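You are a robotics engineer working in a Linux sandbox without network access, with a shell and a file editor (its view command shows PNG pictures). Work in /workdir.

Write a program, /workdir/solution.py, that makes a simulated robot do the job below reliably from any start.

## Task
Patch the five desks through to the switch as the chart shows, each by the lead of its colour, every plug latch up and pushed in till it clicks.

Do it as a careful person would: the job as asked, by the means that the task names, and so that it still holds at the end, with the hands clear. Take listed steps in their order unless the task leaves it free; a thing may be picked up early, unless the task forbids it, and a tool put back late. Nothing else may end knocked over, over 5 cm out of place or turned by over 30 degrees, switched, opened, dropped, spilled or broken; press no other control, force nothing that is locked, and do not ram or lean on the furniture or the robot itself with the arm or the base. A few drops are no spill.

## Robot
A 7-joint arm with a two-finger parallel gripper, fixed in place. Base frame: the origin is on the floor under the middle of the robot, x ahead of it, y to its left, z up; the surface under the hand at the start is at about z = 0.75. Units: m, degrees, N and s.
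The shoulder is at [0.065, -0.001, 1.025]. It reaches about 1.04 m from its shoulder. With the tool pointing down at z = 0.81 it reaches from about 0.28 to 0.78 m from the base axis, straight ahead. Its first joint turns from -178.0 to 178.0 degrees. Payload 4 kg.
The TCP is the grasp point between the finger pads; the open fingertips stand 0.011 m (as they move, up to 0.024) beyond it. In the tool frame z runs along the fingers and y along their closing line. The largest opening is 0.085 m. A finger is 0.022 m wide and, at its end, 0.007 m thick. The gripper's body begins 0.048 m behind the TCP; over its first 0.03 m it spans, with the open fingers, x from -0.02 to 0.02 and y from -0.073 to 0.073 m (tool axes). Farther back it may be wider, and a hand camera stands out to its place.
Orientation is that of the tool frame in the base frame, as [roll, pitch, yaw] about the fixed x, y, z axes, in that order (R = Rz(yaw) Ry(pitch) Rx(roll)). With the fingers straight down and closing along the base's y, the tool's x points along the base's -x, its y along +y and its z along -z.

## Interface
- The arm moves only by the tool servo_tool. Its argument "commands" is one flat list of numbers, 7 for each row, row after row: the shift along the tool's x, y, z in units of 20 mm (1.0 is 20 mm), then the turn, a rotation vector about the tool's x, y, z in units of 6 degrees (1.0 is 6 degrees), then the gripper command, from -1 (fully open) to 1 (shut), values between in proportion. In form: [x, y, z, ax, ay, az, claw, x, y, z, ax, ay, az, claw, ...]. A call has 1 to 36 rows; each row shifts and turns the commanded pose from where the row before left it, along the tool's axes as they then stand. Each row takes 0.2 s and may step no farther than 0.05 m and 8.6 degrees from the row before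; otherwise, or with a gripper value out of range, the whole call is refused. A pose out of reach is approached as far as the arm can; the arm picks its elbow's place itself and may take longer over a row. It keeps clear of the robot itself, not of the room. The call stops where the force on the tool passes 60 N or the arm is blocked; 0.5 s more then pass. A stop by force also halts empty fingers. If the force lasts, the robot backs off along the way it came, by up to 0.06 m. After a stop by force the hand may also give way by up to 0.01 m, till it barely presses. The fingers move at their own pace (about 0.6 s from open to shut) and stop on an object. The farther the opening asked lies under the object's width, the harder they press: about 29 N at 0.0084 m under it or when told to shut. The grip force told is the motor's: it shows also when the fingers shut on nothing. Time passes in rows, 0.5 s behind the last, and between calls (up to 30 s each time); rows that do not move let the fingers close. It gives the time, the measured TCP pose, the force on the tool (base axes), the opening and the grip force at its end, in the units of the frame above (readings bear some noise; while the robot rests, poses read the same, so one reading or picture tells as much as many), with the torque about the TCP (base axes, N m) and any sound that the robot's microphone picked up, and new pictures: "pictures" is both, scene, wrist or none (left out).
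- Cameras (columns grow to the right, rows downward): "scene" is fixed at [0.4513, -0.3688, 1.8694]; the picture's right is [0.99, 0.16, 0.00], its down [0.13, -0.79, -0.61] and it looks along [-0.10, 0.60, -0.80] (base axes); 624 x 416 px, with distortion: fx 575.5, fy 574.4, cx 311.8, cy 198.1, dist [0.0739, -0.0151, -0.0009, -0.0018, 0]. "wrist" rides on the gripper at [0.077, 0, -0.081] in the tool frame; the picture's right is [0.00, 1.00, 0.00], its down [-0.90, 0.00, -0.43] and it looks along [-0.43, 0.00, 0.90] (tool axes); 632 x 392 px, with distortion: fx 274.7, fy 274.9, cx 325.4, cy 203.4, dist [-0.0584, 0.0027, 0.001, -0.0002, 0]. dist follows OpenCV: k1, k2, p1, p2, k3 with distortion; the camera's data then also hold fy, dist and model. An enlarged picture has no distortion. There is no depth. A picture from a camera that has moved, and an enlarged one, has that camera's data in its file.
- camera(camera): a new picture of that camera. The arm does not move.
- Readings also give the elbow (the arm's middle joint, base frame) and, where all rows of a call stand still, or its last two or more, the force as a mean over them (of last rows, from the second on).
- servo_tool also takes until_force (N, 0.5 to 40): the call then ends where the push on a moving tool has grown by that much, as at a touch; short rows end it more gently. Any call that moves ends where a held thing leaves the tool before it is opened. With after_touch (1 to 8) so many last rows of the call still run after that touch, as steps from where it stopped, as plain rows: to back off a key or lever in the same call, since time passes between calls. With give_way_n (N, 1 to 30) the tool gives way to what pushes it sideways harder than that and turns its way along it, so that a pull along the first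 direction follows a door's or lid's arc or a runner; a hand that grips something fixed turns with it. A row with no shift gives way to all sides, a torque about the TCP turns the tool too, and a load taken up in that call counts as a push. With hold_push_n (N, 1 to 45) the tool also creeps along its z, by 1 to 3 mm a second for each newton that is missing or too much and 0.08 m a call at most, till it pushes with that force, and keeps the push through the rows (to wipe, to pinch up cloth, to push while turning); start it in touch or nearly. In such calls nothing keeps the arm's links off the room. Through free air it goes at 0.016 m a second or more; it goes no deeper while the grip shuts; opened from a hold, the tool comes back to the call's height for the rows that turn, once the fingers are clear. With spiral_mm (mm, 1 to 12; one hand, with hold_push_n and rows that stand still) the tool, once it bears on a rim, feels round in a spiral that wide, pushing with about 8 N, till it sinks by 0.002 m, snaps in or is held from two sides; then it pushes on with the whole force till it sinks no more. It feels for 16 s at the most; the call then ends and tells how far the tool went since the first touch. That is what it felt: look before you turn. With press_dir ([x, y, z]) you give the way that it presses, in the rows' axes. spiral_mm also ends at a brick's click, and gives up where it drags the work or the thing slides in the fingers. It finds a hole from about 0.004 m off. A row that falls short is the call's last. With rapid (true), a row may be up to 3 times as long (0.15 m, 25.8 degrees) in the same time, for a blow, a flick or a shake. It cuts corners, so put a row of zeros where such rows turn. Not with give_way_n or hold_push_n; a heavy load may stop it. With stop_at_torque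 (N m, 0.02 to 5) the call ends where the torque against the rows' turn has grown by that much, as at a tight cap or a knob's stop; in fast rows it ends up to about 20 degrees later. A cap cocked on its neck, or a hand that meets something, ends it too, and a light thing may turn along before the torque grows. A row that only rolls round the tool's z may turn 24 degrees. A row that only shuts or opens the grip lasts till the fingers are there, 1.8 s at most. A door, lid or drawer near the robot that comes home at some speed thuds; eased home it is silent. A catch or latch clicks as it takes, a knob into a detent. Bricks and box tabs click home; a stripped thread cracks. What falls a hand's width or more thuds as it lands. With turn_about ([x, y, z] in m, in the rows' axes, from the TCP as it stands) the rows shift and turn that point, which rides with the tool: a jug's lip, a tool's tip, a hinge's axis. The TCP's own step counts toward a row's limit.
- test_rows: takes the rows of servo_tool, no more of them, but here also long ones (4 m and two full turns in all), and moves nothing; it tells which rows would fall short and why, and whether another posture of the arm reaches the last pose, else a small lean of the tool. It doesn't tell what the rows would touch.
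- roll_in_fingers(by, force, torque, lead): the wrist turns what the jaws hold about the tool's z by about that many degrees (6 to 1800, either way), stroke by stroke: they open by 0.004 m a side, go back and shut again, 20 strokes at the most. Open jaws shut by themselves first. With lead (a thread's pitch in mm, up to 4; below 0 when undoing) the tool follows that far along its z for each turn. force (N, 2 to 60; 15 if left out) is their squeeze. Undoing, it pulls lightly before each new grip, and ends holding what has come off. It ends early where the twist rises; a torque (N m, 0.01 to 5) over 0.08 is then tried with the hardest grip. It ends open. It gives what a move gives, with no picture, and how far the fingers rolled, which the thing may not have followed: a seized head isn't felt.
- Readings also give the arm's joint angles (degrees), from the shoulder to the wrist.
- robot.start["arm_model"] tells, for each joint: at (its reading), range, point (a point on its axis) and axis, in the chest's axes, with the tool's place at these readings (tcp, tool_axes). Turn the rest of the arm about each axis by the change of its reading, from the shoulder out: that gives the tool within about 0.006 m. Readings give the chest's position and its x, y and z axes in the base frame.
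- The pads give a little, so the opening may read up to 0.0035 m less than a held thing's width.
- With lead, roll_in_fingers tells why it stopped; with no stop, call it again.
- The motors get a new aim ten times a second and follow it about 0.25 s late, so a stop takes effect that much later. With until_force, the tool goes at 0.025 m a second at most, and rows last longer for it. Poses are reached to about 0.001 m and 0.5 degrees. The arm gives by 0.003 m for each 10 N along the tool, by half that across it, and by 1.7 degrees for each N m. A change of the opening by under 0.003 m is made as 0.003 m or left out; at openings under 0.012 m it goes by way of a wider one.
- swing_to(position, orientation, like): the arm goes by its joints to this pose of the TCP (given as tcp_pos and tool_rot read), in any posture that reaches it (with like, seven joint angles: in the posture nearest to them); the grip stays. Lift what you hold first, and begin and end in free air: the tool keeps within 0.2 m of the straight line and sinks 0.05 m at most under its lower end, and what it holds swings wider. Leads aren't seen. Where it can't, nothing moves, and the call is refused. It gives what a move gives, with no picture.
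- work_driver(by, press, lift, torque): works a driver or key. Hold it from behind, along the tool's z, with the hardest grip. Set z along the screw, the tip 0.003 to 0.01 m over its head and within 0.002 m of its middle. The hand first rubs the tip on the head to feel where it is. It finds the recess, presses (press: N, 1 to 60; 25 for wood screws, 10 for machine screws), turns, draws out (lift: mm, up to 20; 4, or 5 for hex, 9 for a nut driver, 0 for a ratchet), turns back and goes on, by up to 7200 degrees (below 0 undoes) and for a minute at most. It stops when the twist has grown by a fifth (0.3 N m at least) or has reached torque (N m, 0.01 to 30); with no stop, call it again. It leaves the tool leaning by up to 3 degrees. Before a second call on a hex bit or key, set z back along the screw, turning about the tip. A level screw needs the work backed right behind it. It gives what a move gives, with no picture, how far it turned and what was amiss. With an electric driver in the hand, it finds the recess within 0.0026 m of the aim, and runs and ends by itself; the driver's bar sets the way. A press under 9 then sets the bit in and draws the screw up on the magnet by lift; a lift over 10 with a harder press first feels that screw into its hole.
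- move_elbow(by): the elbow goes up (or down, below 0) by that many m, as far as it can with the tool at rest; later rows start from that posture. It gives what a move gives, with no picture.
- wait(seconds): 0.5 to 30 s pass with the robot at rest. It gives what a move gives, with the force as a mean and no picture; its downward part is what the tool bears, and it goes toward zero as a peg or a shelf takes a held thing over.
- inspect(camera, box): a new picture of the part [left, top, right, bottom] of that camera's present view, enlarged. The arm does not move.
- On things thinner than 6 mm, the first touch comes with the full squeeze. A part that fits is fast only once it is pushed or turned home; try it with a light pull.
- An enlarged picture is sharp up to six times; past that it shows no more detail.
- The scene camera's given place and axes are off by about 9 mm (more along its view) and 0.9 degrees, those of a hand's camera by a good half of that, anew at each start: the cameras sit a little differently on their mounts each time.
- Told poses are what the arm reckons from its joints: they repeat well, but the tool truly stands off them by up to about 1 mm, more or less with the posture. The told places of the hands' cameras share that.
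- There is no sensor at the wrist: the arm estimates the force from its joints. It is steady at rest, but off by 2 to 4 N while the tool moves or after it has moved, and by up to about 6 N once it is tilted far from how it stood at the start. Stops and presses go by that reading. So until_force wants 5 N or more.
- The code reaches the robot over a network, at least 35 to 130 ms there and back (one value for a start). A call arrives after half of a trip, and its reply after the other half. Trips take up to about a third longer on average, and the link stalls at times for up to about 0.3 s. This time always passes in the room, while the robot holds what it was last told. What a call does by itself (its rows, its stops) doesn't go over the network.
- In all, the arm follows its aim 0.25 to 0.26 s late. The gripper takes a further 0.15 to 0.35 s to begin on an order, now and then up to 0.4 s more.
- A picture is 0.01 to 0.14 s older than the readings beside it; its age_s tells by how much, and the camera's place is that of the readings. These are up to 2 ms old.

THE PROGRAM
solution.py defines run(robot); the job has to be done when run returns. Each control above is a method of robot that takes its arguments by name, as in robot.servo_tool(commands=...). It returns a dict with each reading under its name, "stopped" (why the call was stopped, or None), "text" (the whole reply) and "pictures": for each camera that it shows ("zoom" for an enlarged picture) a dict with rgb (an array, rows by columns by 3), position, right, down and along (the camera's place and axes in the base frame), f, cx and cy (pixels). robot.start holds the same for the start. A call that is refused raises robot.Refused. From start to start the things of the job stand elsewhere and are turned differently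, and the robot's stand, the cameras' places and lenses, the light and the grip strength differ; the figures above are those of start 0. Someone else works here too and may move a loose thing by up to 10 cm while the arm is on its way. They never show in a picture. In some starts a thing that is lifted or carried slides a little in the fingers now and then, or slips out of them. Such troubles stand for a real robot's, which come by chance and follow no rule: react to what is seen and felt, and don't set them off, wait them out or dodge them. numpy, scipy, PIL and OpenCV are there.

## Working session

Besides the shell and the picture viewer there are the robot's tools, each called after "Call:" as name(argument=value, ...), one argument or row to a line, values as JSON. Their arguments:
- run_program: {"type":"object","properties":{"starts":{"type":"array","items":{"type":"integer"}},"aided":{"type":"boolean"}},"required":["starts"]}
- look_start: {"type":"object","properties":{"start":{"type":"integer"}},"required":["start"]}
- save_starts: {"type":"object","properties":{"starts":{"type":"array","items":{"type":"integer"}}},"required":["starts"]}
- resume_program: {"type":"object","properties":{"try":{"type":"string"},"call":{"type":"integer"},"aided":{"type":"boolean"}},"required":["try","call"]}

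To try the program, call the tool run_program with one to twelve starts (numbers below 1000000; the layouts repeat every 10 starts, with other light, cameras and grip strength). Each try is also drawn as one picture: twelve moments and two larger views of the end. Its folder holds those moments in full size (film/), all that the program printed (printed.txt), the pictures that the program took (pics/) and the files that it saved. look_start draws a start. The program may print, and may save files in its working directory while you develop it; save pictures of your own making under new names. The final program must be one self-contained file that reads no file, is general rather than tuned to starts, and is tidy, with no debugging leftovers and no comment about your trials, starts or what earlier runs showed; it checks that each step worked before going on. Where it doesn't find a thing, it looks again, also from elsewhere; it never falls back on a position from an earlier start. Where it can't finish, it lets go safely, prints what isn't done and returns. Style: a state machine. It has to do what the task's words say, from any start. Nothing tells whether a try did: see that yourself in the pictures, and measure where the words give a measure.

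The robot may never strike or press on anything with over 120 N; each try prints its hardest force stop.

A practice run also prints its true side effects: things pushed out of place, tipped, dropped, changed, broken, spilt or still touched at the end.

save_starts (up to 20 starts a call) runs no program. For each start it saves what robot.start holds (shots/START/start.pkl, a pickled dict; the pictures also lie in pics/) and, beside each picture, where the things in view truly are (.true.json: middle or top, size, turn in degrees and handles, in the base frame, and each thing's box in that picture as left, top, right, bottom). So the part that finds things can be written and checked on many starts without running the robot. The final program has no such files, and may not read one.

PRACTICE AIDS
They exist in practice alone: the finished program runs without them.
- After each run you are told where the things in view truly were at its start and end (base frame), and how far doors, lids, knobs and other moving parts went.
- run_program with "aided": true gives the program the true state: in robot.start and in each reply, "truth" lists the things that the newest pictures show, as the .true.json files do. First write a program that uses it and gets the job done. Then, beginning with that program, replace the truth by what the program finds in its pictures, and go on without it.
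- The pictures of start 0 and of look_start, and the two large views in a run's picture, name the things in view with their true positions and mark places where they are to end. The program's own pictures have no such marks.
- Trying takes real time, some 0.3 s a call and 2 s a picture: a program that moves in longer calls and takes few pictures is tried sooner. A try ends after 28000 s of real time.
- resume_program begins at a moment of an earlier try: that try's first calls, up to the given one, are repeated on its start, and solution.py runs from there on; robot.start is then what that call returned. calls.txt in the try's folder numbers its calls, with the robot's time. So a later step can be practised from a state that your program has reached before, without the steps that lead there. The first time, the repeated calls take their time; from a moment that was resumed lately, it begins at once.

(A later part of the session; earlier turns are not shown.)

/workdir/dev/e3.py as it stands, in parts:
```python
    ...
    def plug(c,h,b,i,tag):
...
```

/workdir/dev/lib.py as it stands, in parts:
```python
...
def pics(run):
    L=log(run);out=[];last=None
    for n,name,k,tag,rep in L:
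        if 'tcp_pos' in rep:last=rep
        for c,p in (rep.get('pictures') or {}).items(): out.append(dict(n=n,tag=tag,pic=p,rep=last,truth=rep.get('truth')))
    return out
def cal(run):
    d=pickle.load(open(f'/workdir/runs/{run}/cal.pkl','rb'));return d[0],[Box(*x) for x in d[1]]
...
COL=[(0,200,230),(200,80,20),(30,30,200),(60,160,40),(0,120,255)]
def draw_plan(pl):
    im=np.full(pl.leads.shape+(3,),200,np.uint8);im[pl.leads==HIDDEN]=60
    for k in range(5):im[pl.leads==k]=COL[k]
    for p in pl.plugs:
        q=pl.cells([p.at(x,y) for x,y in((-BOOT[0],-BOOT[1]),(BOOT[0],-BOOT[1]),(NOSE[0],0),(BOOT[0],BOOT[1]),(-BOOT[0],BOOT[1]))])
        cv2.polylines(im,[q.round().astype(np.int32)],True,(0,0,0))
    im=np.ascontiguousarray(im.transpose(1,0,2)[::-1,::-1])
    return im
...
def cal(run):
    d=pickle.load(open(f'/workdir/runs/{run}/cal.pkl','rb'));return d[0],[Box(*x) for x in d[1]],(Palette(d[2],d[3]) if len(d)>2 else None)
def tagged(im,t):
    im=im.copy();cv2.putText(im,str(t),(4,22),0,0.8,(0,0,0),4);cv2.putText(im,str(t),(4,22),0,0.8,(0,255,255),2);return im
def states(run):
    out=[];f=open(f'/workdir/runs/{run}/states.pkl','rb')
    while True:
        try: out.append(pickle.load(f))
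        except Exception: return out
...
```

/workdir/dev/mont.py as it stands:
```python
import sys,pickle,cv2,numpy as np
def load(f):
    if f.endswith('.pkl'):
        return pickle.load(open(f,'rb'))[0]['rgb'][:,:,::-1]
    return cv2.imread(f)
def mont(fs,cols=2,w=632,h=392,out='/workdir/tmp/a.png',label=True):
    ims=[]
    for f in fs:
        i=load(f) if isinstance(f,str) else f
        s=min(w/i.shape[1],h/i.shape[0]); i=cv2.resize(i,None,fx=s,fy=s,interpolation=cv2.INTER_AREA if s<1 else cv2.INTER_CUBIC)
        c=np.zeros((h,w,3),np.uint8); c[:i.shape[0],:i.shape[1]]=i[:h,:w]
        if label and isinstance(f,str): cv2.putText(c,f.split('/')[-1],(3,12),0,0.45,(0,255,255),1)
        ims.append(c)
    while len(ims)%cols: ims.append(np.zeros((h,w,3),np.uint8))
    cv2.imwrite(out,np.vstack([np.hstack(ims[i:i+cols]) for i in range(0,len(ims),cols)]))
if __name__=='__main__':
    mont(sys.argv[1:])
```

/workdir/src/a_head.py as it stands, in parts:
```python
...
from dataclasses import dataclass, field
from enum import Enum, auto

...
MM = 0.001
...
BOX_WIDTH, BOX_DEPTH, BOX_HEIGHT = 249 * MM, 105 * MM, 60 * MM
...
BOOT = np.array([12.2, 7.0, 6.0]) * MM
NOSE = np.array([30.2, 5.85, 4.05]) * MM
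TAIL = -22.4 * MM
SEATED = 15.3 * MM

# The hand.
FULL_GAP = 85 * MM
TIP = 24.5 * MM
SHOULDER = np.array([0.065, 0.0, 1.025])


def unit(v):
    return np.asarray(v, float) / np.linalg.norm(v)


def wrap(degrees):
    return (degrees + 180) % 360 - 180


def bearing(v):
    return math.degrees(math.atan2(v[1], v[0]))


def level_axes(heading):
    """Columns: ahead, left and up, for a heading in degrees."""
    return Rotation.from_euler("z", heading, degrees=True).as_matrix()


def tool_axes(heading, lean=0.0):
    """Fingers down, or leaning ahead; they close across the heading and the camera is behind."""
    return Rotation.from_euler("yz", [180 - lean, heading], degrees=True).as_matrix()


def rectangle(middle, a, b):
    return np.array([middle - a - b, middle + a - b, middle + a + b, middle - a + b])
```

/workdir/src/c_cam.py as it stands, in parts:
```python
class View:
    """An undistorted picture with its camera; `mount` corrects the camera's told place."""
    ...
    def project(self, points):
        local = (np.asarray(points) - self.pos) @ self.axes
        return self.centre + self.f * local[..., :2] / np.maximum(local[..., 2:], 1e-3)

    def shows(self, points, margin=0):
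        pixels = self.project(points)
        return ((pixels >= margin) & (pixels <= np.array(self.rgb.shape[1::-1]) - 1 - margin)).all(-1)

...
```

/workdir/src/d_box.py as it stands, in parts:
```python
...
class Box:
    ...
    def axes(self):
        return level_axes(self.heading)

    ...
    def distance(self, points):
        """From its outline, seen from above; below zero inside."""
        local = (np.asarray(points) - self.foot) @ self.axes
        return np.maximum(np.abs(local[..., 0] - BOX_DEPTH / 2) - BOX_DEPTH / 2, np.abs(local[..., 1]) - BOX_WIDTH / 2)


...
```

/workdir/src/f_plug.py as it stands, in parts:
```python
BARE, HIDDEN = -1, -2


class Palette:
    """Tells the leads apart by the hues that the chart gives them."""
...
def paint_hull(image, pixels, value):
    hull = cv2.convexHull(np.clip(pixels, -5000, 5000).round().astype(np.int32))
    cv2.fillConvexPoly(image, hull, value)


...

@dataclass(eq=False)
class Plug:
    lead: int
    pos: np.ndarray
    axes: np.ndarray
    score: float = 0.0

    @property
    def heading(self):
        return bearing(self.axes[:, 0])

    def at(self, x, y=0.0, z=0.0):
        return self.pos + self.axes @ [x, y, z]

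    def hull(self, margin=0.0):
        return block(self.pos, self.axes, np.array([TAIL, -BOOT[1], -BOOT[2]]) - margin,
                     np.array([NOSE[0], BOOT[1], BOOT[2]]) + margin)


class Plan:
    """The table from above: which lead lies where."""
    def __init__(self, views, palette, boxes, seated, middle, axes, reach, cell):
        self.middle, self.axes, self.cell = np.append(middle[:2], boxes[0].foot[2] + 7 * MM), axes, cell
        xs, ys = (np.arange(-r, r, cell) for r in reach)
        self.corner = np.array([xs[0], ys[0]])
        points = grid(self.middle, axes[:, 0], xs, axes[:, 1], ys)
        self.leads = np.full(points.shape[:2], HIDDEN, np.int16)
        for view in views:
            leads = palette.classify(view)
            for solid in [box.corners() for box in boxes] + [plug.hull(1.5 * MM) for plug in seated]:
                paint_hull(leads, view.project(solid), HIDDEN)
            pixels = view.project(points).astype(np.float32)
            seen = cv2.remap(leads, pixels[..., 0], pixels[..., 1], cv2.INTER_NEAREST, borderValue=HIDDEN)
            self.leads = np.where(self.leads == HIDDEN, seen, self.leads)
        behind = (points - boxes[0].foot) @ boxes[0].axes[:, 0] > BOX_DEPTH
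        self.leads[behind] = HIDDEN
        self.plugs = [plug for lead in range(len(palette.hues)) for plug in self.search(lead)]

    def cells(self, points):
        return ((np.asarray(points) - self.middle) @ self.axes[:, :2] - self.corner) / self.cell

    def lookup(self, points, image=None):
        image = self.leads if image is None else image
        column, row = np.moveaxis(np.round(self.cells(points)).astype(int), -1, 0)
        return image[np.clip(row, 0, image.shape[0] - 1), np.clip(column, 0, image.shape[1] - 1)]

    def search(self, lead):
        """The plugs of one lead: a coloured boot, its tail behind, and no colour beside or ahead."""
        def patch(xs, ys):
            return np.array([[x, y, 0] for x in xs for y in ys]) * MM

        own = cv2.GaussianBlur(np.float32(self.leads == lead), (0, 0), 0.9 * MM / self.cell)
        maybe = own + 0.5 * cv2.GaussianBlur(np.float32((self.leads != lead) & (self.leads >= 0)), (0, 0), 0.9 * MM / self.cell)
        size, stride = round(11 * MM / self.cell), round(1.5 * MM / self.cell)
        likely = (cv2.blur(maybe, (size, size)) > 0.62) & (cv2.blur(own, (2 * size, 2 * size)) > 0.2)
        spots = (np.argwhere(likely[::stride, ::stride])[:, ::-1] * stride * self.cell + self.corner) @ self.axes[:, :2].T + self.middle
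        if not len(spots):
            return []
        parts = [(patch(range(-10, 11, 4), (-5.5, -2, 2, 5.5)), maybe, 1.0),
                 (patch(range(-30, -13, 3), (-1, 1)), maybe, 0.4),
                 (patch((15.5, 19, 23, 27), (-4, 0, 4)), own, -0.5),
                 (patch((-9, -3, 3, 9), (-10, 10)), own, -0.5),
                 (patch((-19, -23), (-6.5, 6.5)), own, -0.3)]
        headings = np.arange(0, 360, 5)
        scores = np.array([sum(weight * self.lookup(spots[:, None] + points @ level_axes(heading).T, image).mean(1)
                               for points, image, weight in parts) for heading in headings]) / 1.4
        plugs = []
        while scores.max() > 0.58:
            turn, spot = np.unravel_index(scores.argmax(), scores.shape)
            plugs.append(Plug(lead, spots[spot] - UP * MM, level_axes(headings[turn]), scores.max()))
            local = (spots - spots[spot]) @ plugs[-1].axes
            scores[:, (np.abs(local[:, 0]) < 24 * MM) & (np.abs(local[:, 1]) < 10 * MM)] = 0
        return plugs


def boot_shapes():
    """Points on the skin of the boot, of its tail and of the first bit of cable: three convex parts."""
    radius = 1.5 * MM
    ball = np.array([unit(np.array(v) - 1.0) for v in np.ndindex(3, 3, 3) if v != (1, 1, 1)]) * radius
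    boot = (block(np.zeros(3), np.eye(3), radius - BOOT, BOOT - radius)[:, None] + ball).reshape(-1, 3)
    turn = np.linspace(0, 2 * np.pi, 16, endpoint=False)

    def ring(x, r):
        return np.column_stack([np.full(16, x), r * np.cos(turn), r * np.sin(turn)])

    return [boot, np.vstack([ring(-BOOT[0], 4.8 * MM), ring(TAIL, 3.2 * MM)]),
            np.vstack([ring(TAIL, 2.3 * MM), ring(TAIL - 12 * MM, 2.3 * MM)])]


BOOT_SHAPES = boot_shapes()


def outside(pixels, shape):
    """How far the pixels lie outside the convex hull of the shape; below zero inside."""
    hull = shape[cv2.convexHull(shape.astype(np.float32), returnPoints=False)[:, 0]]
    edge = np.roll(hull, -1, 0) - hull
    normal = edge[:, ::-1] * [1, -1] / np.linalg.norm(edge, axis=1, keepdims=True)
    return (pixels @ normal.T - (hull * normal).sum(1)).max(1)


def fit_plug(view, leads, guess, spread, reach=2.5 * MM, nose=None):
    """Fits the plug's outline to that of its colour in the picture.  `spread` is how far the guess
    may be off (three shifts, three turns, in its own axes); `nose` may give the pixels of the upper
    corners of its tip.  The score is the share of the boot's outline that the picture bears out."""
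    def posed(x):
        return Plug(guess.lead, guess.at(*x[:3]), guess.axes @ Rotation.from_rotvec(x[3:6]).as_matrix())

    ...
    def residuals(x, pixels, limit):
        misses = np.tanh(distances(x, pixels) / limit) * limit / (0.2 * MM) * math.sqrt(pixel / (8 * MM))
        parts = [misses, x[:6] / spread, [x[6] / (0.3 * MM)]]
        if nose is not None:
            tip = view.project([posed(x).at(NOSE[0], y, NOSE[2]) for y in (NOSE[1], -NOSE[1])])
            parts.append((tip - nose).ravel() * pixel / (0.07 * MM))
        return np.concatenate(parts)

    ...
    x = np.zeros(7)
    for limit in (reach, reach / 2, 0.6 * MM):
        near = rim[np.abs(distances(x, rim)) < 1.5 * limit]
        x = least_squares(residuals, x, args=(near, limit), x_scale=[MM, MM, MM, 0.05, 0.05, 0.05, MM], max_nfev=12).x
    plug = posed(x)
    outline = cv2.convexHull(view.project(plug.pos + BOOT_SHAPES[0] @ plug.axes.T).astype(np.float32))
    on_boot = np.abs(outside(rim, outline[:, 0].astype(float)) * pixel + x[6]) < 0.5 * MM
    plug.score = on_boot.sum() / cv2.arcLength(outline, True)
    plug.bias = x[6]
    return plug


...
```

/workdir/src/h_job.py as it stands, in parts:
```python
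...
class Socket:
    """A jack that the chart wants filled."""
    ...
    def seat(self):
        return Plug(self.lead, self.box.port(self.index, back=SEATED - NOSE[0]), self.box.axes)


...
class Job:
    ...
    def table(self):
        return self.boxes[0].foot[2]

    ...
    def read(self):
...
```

View /workdir/tmp/a.png

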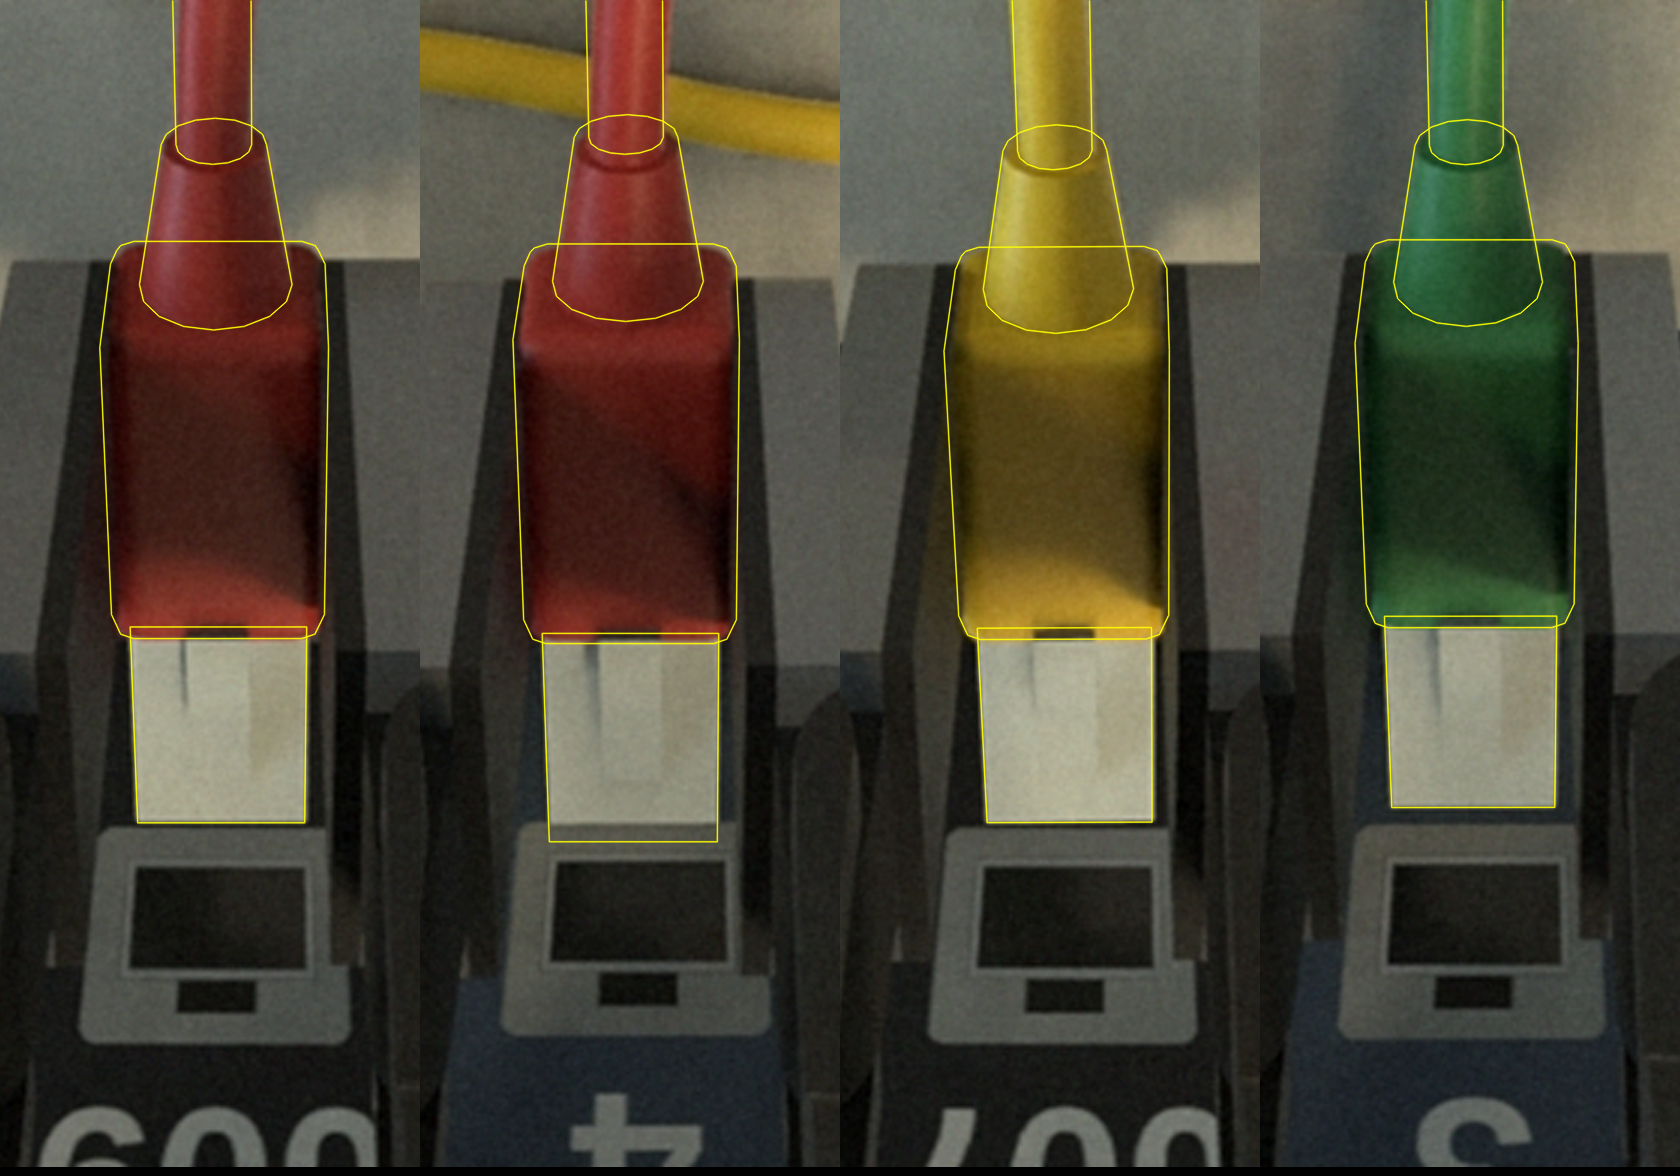

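```bash
cd /workdir && python3 - <<'E'
s=open('src/f_plug.py').read()
s=s.replace("    plug.bias = x[6]\n","")
s=s.replace('''        return plugs


def boot_shapes''','''        return plugs

    def trace(self, lead, start, heading, step=4 * MM):
        """The course of a cable from a point on it, followed under others, as far as it shows."""
        blur = 1.5 * MM / self.cell
        gain = (2.5 * cv2.GaussianBlur(np.float32(self.leads == lead), (0, 0), blur) - 1.3
                + 1.1 * cv2.GaussianBlur(np.float32((self.leads != lead) & (self.leads != BARE)), (0, 0), blur))
        turns = np.radians([-26, -14, -6, 0, 6, 14, 26])
        paths = (start + np.outer(np.arange(-3, 4) * MM, level_axes(heading)[:, 1]))[:, None]
        angles, scores = np.full(len(paths), math.radians(heading)), np.zeros(len(paths))
        best_score, best = 0, paths[3]
        for n in range(round(CABLE_LENGTH / step)):
            parent = np.repeat(np.arange(len(paths)), len(turns))
            turn = np.tile(turns, len(paths))
            angles = angles[parent] + turn
            ends = paths[parent, -1] + step * np.column_stack([np.cos(angles), np.sin(angles), 0 * angles])
            scores = scores[parent] + self.lookup(ends, gain) - 3 * turn ** 2
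            order = np.argsort(-scores)
            kinds = np.column_stack([ends[order, :2] / (2 * MM), angles[order] / 0.2]).round()
            keep = order[np.sort(np.unique(kinds, axis=0, return_index=True)[1])[:120]]
            paths = np.concatenate([paths[parent[keep]], ends[keep, None]], 1)
            angles, scores = angles[keep], scores[keep]
            if scores[0] > best_score:
                best_score, best = scores[0], paths[0]
            if n > 12:
                column, row = self.cells(paths[0, -12]).round().astype(int)
                spent = gain[max(row - 3, 0):max(row + 4, 0), max(column - 3, 0):max(column + 4, 0)]
                spent[:] = np.minimum(spent, -0.2)
        return best


def boot_shapes''')
open('src/f_plug.py','w').write(s)
s=open('src/a_head.py').read()
s=s.replace("SEATED = 15.3 * MM\n","SEATED = 15.3 * MM\nCABLE_LENGTH = 0.56\n")
open('src/a_head.py','w').write(s)
E
cat >> dev/lib.py <<'E'
def plans(run,cell=MM):
    """the overviews of a run as Plans"""
    P=pics(run);m,B,pal=cal(run);S=states(run);out=[];mid=(B[0].foot+B[1].foot)/2
    for i,p in enumerate(P):
        if p['tag'] in('CHOOSE','RETIRE','CHECK') and p['pic']['f']<300:
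            st=[s for s in S if s[0]<p['n']][-1]
            socks=[Socket(l,B[b],k,'',f) for l,b,k,f,_ in st[3]]
            vs=[View(q['pic'],m) for q in P[i-2:i+1]]
            yield p,socks,Plan(vs,pal,B,[s.seat() for s in socks if s.filled],mid-B[0].axes[:,0]*0.15,B[0].axes,(0.24,0.46),cell)
E
cat > dev/tr.py <<'E'
exec(open('/workdir/dev/lib.py').read())
ims=[]
for run,ns in (('010_start2',(28,)),('008_start0',(29,103,138,185,223))):
  for p,socks,pl in plans(run):
    if p['n'] not in ns:continue
    im=np.ascontiguousarray(draw_plan(pl)[::-1,::-1].transpose(1,0,2));t=time.time()
    for lead in range(5):
        src=[s.seat() for s in socks if s.filled and s.lead==lead]+[q for q in pl.plugs if q.lead==lead]
        c=pl.trace(lead,src[0].at(TAIL),src[0].heading+180);print(p['n'],lead,len(c)*4,[round(q.score,2) for q in pl.plugs if q.lead==lead])
        cv2.polylines(im,[pl.cells(c).round().astype(np.int32)],False,(255,255,255),1);cv2.circle(im,tuple(int(v) for v in pl.cells(c[-1])),4,(255,0,255),1)
    print(time.time()-t)
    ims.append(tagged(np.ascontiguousarray(im.transpose(1,0,2)[::-1,::-1]),p['n']))
mont(ims,2,920,480)
E
python3 dev/tr.py
```

```text
28 0 564 [np.float32(0.88), np.float32(0.85)]
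28 1 564 [np.float32(0.93), np.float32(0.91)]
28 2 564 [np.float32(0.89), np.float32(0.86)]
28 3 564 [np.float32(0.92), np.float32(0.9)]
28 4 564 [np.float32(0.93), np.float32(0.93)]
0.40427255630493164
29 0 564 [np.float32(0.94), np.float32(0.93)]
29 1 564 [np.float32(0.94), np.float32(0.93), np.float32(0.67), np.float32(0.66)]
29 2 564 [np.float32(0.92), np.float32(0.92)]
29 3 564 [np.float32(0.91), np.float32(0.9)]
29 4 564 [np.float32(0.93), np.float32(0.88), np.float32(0.71), np.float32(0.67), np.float32(0.64)]
0.39581871032714844
103 0 564 [np.float32(0.96), np.float32(0.79), np.float32(0.62), np.float32(0.6)]
103 1 564 [np.float32(0.93), np.float32(0.92), np.float32(0.69), np.float32(0.68)]
103 2 564 [np.float32(0.84), np.float32(0.7)]
103 3 552 [np.float32(0.92), np.float32(0.69)]
103 4 564 [np.float32(0.87), np.float32(0.81), np.float32(0.74), np.float32(0.67), np.float32(0.61)]
0.3981473445892334
138 0 564 [np.float32(0.96), np.float32(0.79), np.float32(0.64), np.float32(0.63)]
138 1 564 [np.float32(0.94), np.float32(0.91), np.float32(0.68), np.float32(0.66), np.float32(0.61), np.float32(0.59)]
138 2 564 [np.float32(0.9), np.float32(0.66), np.float32(0.64), np.float32(0.61)]
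138 3 564 [np.float32(0.95)]
138 4 560 [np.float32(0.84), np.float32(0.72), np.float32(0.69), np.float32(0.62), np.float32(0.62)]
0.3772397041320801
185 0 564 [np.float32(0.96), np.float32(0.79), np.float32(0.61), np.float32(0.6), np.float32(0.59), np.float32(0.58)]
185 1 564 [np.float32(0.94), np.float32(0.69), np.float32(0.67)]
185 2 564 [np.float32(0.9), np.float32(0.69), np.float32(0.65), np.float32(0.62)]
185 3 560 []
185 4 564 [np.float32(0.92), np.float32(0.88), np.float32(0.68), np.float32(0.65), np.float32(0.59), np.float32(0.59)]
0.37325453758239746
223 0 564 [np.float32(0.96), np.float32(0.79), np.float32(0.62), np.float32(0.61), np.float32(0.61), np.float32(0.58)]
223 1 564 [np.float32(0.82), np.float32(0.69), np.float32(0.68)]
223 2 564 [np.float32(0.9), np.float32(0.72), np.float32(0.69)]
223 3 564 []
223 4 564 [np.float32(0.8), np.float32(0.73), np.float32(0.72), np.float32(0.68), np.float32(0.64), np.float32(0.61)]
0.368328332901001
```

View /workdir/tmp/a.png

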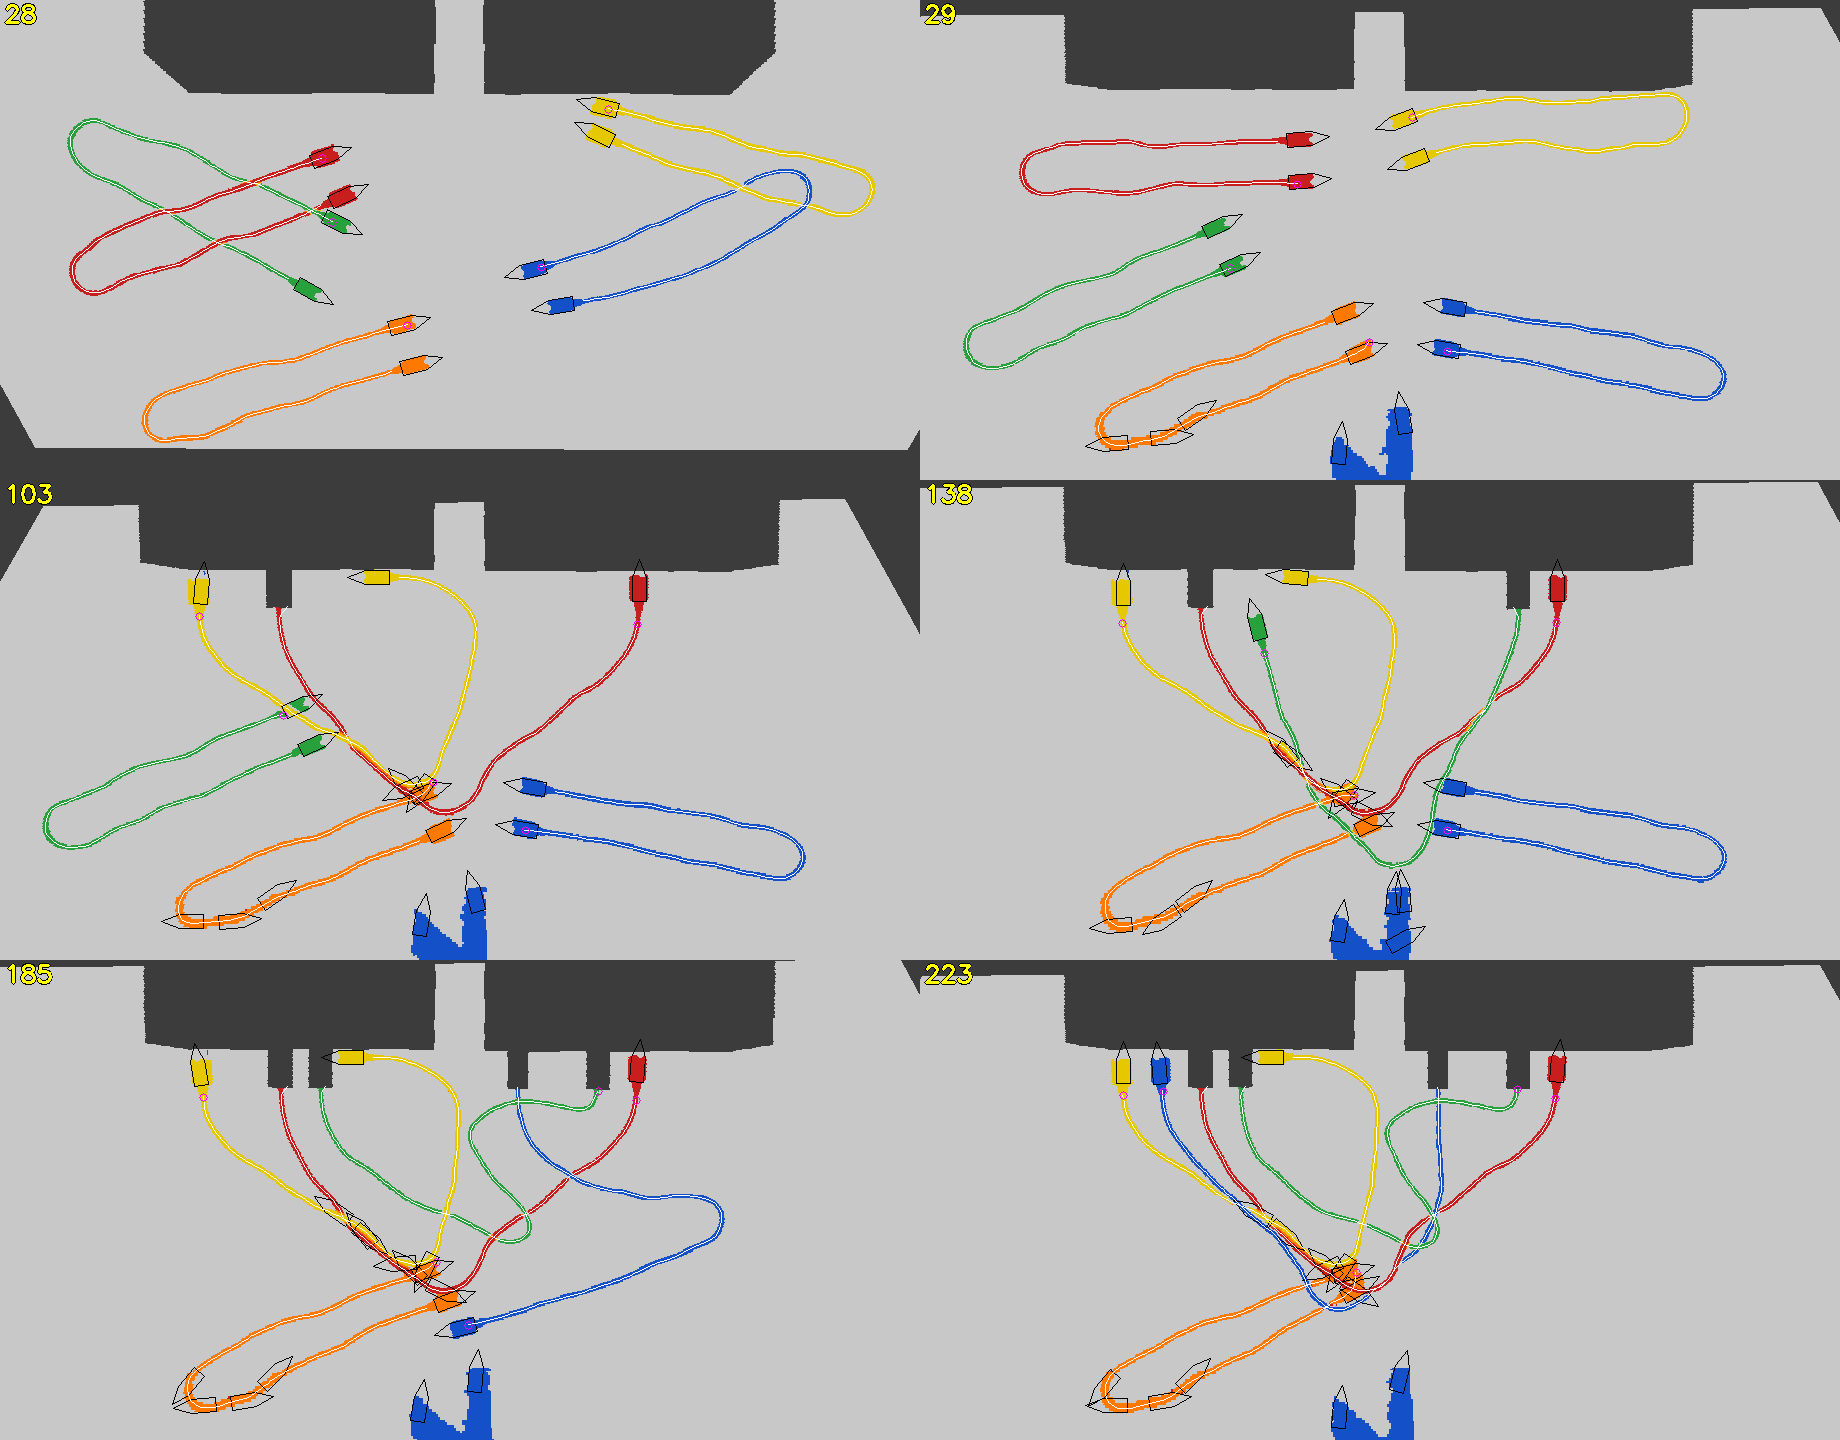

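```bash
cd /workdir && python3 - <<'E'
s=open('src/f_plug.py').read()
s=s.replace('''    score: float = 0.0

    @property''','''    score: float = 0.0
    cable: np.ndarray = None

    @property''')
s=s.replace('''        self.middle, self.axes, self.cell = np.append(middle[:2], boxes[0].foot[2] + 7 * MM), axes, cell
''','''        self.boxes, self.seated, self.table = boxes, seated, boxes[0].foot[2]
        self.middle, self.axes, self.cell = np.append(middle[:2], self.table + 7 * MM), axes, cell
''')
s=s.replace('''        self.plugs = [plug for lead in range(len(palette.hues)) for plug in self.search(lead)]
''','')
s=s.replace('''        def patch(xs, ys):
            return np.array([[x, y, 0] for x in xs for y in ys]) * MM

''','')
s=s.replace('''@dataclass(eq=False)
class Plug:''','''def patch(xs, ys):
    """A level grid of points, given in millimetres."""
    return np.array([[x, y, 0] for x in xs for y in ys]) * MM


@dataclass(eq=False)
class Plug:''')
s=s.replace('''    def trace(self, lead, start, heading, step=4 * MM):
        """The course of a cable from a point on it, followed under others, as far as it shows."""''','''    def trace(self, lead, start, heading=None):
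        """The course of a cable from a point on it, followed under others, as far as it shows."""''')
s=s.replace('''        paths = (start + np.outer(np.arange(-3, 4) * MM, level_axes(heading)[:, 1]))[:, None]
        angles, scores = np.full(len(paths), math.radians(heading)), np.zeros(len(paths))
        best_score, best = 0, paths[3]
        for n in range(round(CABLE_LENGTH / step)):''','''        if heading is None:
            paths, angles = np.tile(start, (18, 1, 1)), np.radians(np.arange(0, 360, 20))
        else:
            paths = (start + np.outer(np.arange(-3, 4) * MM, level_axes(heading)[:, 1]))[:, None]
            angles = np.full(len(paths), math.radians(heading))
        scores, best_score, best = np.zeros(len(paths)), 0, paths[3]
        for n in range(round(1.08 * CABLE_LENGTH / LINK)):''')
s=s.replace("ends = paths[parent, -1] + step * np","ends = paths[parent, -1] + LINK * np")
s=s.replace('''        return best


def boot_shapes''','''        return best

    def loose_plugs(self, lead):
        """The free ends of a lead, each with the course of its cable.  An end that doesn't look
        like a plug, as under other cables, has the score zero."""
        def end_of(course):
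            way = unit(course[-6] - course[-11])
            near = [p for p in plugs if np.linalg.norm(p.pos[:2] - course[-2, :2]) < 25 * MM and p.axes[:, 0] @ way > 0.5]
            plug = near[0] if near else Plug(lead, np.append(course[-3, :2], self.table + BOOT[2]), level_axes(bearing(way)))
            tail = np.linalg.norm(course[-20:] - plug.at(TAIL), axis=1)[::-1].argmin()
            return Plug(lead, plug.pos, plug.axes, plug.score, course[::-1][tail:])

        plugs = self.search(lead)
        seated = [plug for plug in self.seated if plug.lead == lead]
        starts = [(plug.at(TAIL), plug.heading + 180) for plug in seated or plugs[:3]]
        parts, count = ndimage.label(self.leads == lead)
        if count:
            windows = ndimage.find_objects(parts)
            longest = max(range(count), key=lambda k: sum(side.stop - side.start for side in windows[k]))
            cells = np.argwhere(parts == longest + 1)[:, ::-1]
            starts.append((self.middle + self.axes[:, :2] @ (self.corner + cells[len(cells) // 2] * self.cell), None))
        course = []
        for start, heading in starts:
            found = self.trace(lead, start, heading)
            if len(found) > 12 and not (seated and heading is not None):
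                found = self.trace(lead, found[-6], bearing(found[-11] - found[-6]))
                found = np.vstack([self.trace(lead, found[3], bearing(found[0] - found[5]))[:0:-1], found[3:]])
            course = max(course, found, key=len)
            if len(course) * LINK > 0.85 * CABLE_LENGTH:
                break
        ends = [end_of(course), end_of(course[::-1])] if len(course) > 24 else []
        if seated and ends:
            ends = [max(ends, key=lambda end: np.linalg.norm(end.pos - seated[0].pos))]
        for plug in plugs:
            doubtful = [end for end in ends if end.score == 0]
            if plug.score > 0.85 and all(np.linalg.norm(plug.pos - end.pos) > 10 * MM for end in ends):
                if doubtful:
                    ends.remove(doubtful[0])
                plug.cable = self.trace(lead, plug.at(TAIL), plug.heading + 180)
                ends.append(plug)
        return ends[:2 - len(seated)]


def boot_shapes''')
s=s.replace("tip = view.project([posed(x).at(NOSE[0], y, NOSE[2]) for y in (NOSE[1], -NOSE[1])])","tip = view.project([posed(x).at(NOSE[0], side * (NOSE[1] + GLARE), NOSE[2]) for side in (1, -1)])")
s=s.replace("BARE, HIDDEN = -1, -2\n","BARE, HIDDEN = -1, -2\nLINK = 4 * MM\nGLARE = 0.09 * MM\n")
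open('src/f_plug.py','w').write(s)
s=open('src/a_head.py').read()
s=s.replace("CABLE_LENGTH = 0.56","CABLE_LENGTH, CABLE_WIDTH = 0.555, 4.6 * MM")
s=s.replace("TIP = 24.5 * MM\n","TIP = 24.5 * MM\n# Its outline beside the jaws: height over the fingertips, and how far it stands out from a pad.\nHAND = np.array([[0, 7.5], [6, 10], [12, 13], [39, 14], [46, 29], [60, 37], [80, 48]]) * MM\n")
open('src/a_head.py','w').write(s)
E
cat > src/g_grasp.py <<'E'
@dataclass
class Grasp:
    """The tool's pose with the open fingertips on the table.  They come down `run_up` behind it
    and slide forward, which sweeps other cables off the plug."""
    pos: np.ndarray
    axes: np.ndarray
    heading: float
    gap: float
    run_up: float = 0.0

    @property
    def landing(self):
        return self.pos - level_axes(self.heading)[:, 0] * self.run_up


def grasp_at(plan, point, heading, gap, roll=0.0, run_up=0.0):
    axes = Rotation.from_rotvec(level_axes(heading)[:, 0] * math.radians(roll)).as_matrix() @ tool_axes(heading)
    tips = np.append(point[:2], plan.table + (gap / 2 + 7 * MM) * abs(axes[2, 1]))
    return Grasp(tips - axes[:, 2] * TIP, axes, heading, gap, run_up)


def hand_is_clear(plan, pos, axes, gap, margin=2 * MM):
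    """Whether the hand can come straight down to this pose past the boxes and the seated plugs."""
    heights = np.arange(0, 80, 3) * MM
    out, half = gap / 2 + np.interp(heights, *HAND.T), np.where(heights < 37 * MM, 11 * MM, 14 * MM)
    points = pos + np.vstack([np.column_stack([x * half, y * out, TIP - heights])
                              for x in (-1, 0, 1) for y in (-1, -0.5, 0, 0.5, 1)]) @ axes.T
    low = points[points[:, 2] < plan.table + BOX_HEIGHT + margin]
    if any((box.distance(low) < margin).any() for box in plan.boxes):
        return False
    for plug in plan.seated:
        x, y, z = ((low - plug.pos) @ plug.axes).T
        if ((x > TAIL - 8 * MM) & (np.abs(y) < BOOT[1] + margin) & (z < BOOT[2] + margin)).any():
            return False
    return True


def can_face(point, heading):
    """Whether the wrist turns that far."""
    return abs(wrap(heading - bearing(point - SHOULDER))) < 152


def clutter(plan, plugs):
    """The plan's obstacles: 1 for a cable, 4 for a plug."""
    image = np.float32(plan.leads >= 0)
    for plug in plugs:
        paint_hull(image, plan.cells(plug.hull()), 4)
    return image


def under_fingers(plan, image, grasp, start, end):
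    """The image under the fingertips while they slide from `start` to `end`, behind the grasp."""
    out = np.arange(-1, 10, 1.5) + grasp.gap / 2 / MM
    points = patch(np.arange(-start / MM - 12, 12.1 - end / MM, 2), [*out, *-out])
    return plan.lookup(grasp.pos + grasp.axes[:, 2] * TIP + points @ level_axes(grasp.heading).T, image)


def is_covered(plan, plug):
    leads = plan.lookup(plug.pos + patch(range(-20, 31), (-3, 0, 3)) @ plug.axes.T)
    return ((leads >= 0) & (leads != plug.lead)).sum() > 5


def plan_grasp(plan, plug, others):
    """The plainest way to take the plug by its boot with the camera behind it, or None."""
    if not can_face(plug.pos, plug.heading):
        return None
    image = clutter(plan, others)
    paint_hull(image, plan.cells(plug.hull(1.5 * MM)), 0)
    covered = is_covered(plan, plug)
    best_cost, best = math.inf, None
    for roll, gap, back, run_up in product((0, 8, -8, 14, -14, 20, -20), (22, 19), (2, 7, 11), range(0, 49, 6)):
        cost = abs(roll) / 10 + (22 - gap) / 4 + back / 6 + run_up / 15 + (run_up > 0)
        if cost >= best_cost:
            continue
        grasp = grasp_at(plan, plug.at(-back * MM), plug.heading, gap * MM, roll, run_up * MM)
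        landing = under_fingers(plan, image, grasp, grasp.run_up, grasp.run_up)
        if landing.mean() > 0.01:
            if covered or run_up or roll or landing.max() > 1:
                continue
            cost += 2
        if under_fingers(plan, image, grasp, grasp.run_up, 0).max() > 1:
            cost += 3
        if cost < best_cost and all(hand_is_clear(plan, pos, grasp.axes, grasp.gap) for pos in (grasp.pos, grasp.landing)):
            best_cost, best = cost, grasp
    return best


def crowding(plan, image, pos, heading):
    """How poor a place this is for a plug that is to be picked up."""
    room = min(box.distance(pos) for box in plan.boxes)
    ahead, left, _ = (pos - (plan.boxes[0].foot + plan.boxes[1].foot) / 2) @ plan.boxes[0].axes
    near = plan.lookup(pos + patch(range(-36, 37, 3), range(-27, 28, 3)) @ level_axes(heading).T, image).mean()
    wide = plan.lookup(pos + patch(range(-54, 55, 6), range(-48, 49, 6)) @ level_axes(heading).T, image).mean()
    astray = max(0, 75 * MM - room) + max(0, ahead + 60 * MM) + 3 * max(0, -ahead - 0.27) + 3 * max(0, abs(left) - 0.36)
    return 30 * near + 15 * wide + astray / (15 * MM) + 3 * (not can_face(pos, heading - 15) or not can_face(pos, heading + 15))


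def plan_tow(plan, plug, others, skip=0):
    """A grasp on the plug's cable and a path for it that trails the plug into the open: points
    and headings of the hand.  None if the cable has no free stretch."""
    image = clutter(plan, others)
    around = np.where(plan.leads == plug.lead, 0, image)
    for other in others:
        paint_hull(around, plan.cells(other.hull()), 4)
    anchors = [seated.pos for seated in plan.seated if seated.lead == plug.lead]
    face, ahead = plan.boxes[0].foot, plan.boxes[0].axes[:, 0]
    best_cost, best = math.inf, None
    for k in range(3 + skip, len(plug.cable) - 12, 2):
        if k * LINK / (60 * MM) > best_cost:
            break
        spot, heading = plug.cable[k], bearing(plug.cable[k - 2] - plug.cable[k + 2])
        grasp = grasp_at(plan, spot, heading if can_face(spot, heading) else heading + 180, 17 * MM)
        if (under_fingers(plan, image, grasp, 2 * MM, -2 * MM).mean() > 0.01 or (spot - face) @ ahead < -0.29
                or not hand_is_clear(plan, grasp.pos, grasp.axes, grasp.gap, 4 * MM)):
            continue
        rod = plug.pos[:2] - spot[:2]
        for angle in range(-100, 101, 20):
            way, hand, trailer, path = level_axes(heading + 180 + angle)[:, 0], grasp.pos, plug.pos[:2], []
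            for n in range(1, 16):
                hand = hand + way * 10 * MM
                trailer = hand[:2] + unit(trailer - hand[:2]) * np.linalg.norm(rod)
                turn = wrap(bearing(trailer - hand[:2]) - bearing(rod))
                slack = [CABLE_LENGTH - k * LINK - 60 * MM - np.linalg.norm(hand - anchor) for anchor in anchors]
                if (min(slack, default=1) < 0 or (hand - face) @ ahead < -0.29 or not can_face(hand, grasp.heading + turn)
                        or not hand_is_clear(plan, hand, tool_axes(grasp.heading + turn), CABLE_WIDTH, 4 * MM)):
                    break
                path.append((hand, grasp.heading + turn))
                cost = (k * LINK / (60 * MM) + n / 12 + abs(angle) / 150
                        + crowding(plan, around, np.append(trailer, plug.pos[2]), plug.heading + turn))
                if n >= 4 and cost < best_cost:
                    best_cost, best = cost, (grasp, list(path))
    return best
E
sed -i 's/^from enum import Enum, auto/from enum import Enum, auto\nfrom itertools import product/' src/a_head.py
python3 - <<'E'
s=open('/workdir/dev/lib.py').read()
s=s.replace("def draw_plan(pl):","def draw_plan(pl,plugs=()):").replace("for p in pl.plugs:","for p in plugs:")
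open('/workdir/dev/lib.py','w').write(s)
E
cat > dev/tr.py <<'E'
exec(open('/workdir/dev/lib.py').read())
def show(pl,socks,tow=True):
    t=time.time();leads=sorted({s.lead for s in socks if not s.filled});plugs=[q for l in leads for q in pl.loose_plugs(l)];t1=time.time()-t
    im=np.ascontiguousarray(draw_plan(pl,plugs)[::-1,::-1].transpose(1,0,2))
    def poly(p,c,closed=True): cv2.polylines(im,[pl.cells(p).round().astype(np.int32)],closed,c,1)
    def fingers(g,pos,c):
        A=level_axes(g.heading);T=pos+g.axes[:,2]*TIP
        for sd in(1,-1): poly(rectangle(T+A[:,1]*sd*(g.gap/2+0.0035),A[:,0]*0.011,A[:,1]*0.0035),c)
    out=[]
    for q in plugs:
        o=[x for x in plugs if x is not q];t=time.time();g=plan_grasp(pl,q,o) if q.score else None
        if g: fingers(g,g.landing,(0,0,0));out.append(f'{q.lead}:{q.score:.2f} len{len(q.cable)*4} g{g.gap*1e3:.0f} r{np.degrees(np.arcsin(g.axes[2,1])):.0f} u{g.run_up*1e3:.0f}')
        else:
            r=plan_tow(pl,q,o);out.append(f'{q.lead}:{q.score:.2f} len{len(q.cable)*4} TOW {r is not None} {time.time()-t:.1f}s')
            if r: fingers(r[0],r[0].pos,(255,0,255));poly([r[0].pos]+[x for x,_ in r[1]],(255,0,255),False)
    print(round(t1,1),' | '.join(out))
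    return np.ascontiguousarray(im.transpose(1,0,2)[::-1,::-1])
if __name__=='__main__':
  ims=[]
  for a in sys.argv[1:]:
    run,ns=a.split(':');ns=[int(n) for n in ns.split(',')]
    for p,socks,pl in plans(run):
        if p['n'] in ns: ims.append(tagged(show(pl,socks),p['n']))
  mont(ims,min(2,len(ims)),920,480)
E
python3 dev/tr.py 010_start2:28 008_start0:29,103,138,185,223
```

```text
1.5 0:0.88 len584 g19 r0 u6 | 0:0.85 len572 TOW True 0.8s | 1:0.93 len584 g22 r0 u0 | 1:0.91 len584 g22 r0 u0 | 2:0.89 len1148 TOW True 0.9s | 2:0.86 len580 g22 r-0 u0 | 3:0.92 len580 g22 r0 u0 | 3:0.90 len576 TOW True 1.1s | 4:0.93 len1140 g22 r0 u0 | 4:0.93 len572 g22 r0 u0
1.7 0:0.94 len1152 g22 r0 u0 | 0:0.93 len584 g22 r-20 u0 | 1:0.94 len1144 g22 r0 u0 | 1:0.93 len576 g22 r0 u0 | 2:0.92 len1148 g19 r0 u0 | 2:0.92 len580 g22 r0 u0 | 3:0.91 len576 g22 r0 u0 | 3:0.90 len580 g22 r0 u0 | 4:0.93 len1132 g22 r-0 u0 | 4:0.88 len564 g22 r-0 u0
1.4 0:0.96 len1172 TOW True 0.8s | 0:0.00 len1160 TOW True 0.3s | 1:0.93 len1148 g22 r0 u0 | 1:0.92 len580 g22 r0 u0 | 2:0.84 len576 g22 r0 u12 | 3:0.92 len1148 g22 r0 u0 | 3:0.00 len1148 TOW True 0.2s | 4:0.87 len568 g22 r0 u12 | 4:0.81 len564 g22 r-0 u42
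1.2 0:0.96 len608 TOW True 0.7s | 0:0.79 len592 g22 r0 u0 | 1:0.94 len1148 g22 r0 u6 | 1:0.91 len576 g22 r0 u0 | 2:0.90 len572 g22 r0 u0 | 3:0.95 len568 g22 r0 u0 | 4:0.84 len564 g22 r0 u42 | 4:0.69 len564 g22 r0 u48
0.9 0:0.96 len604 TOW True 0.4s | 0:0.79 len588 g22 r0 u0 | 1:0.94 len548 g22 r0 u0 | 2:0.90 len572 g22 r0 u0 | 4:0.92 len568 g22 r-0 u0 | 4:0.88 len564 g22 r-0 u42
0.9 0:0.96 len1172 TOW True 0.5s | 0:0.00 len1160 TOW True 0.2s | 1:0.82 len560 g22 r-0 u0 | 2:0.90 len572 g22 r0 u0 | 4:0.80 len1164 g22 r0 u48 | 4:0.80 len1144 g22 r0 u48
```

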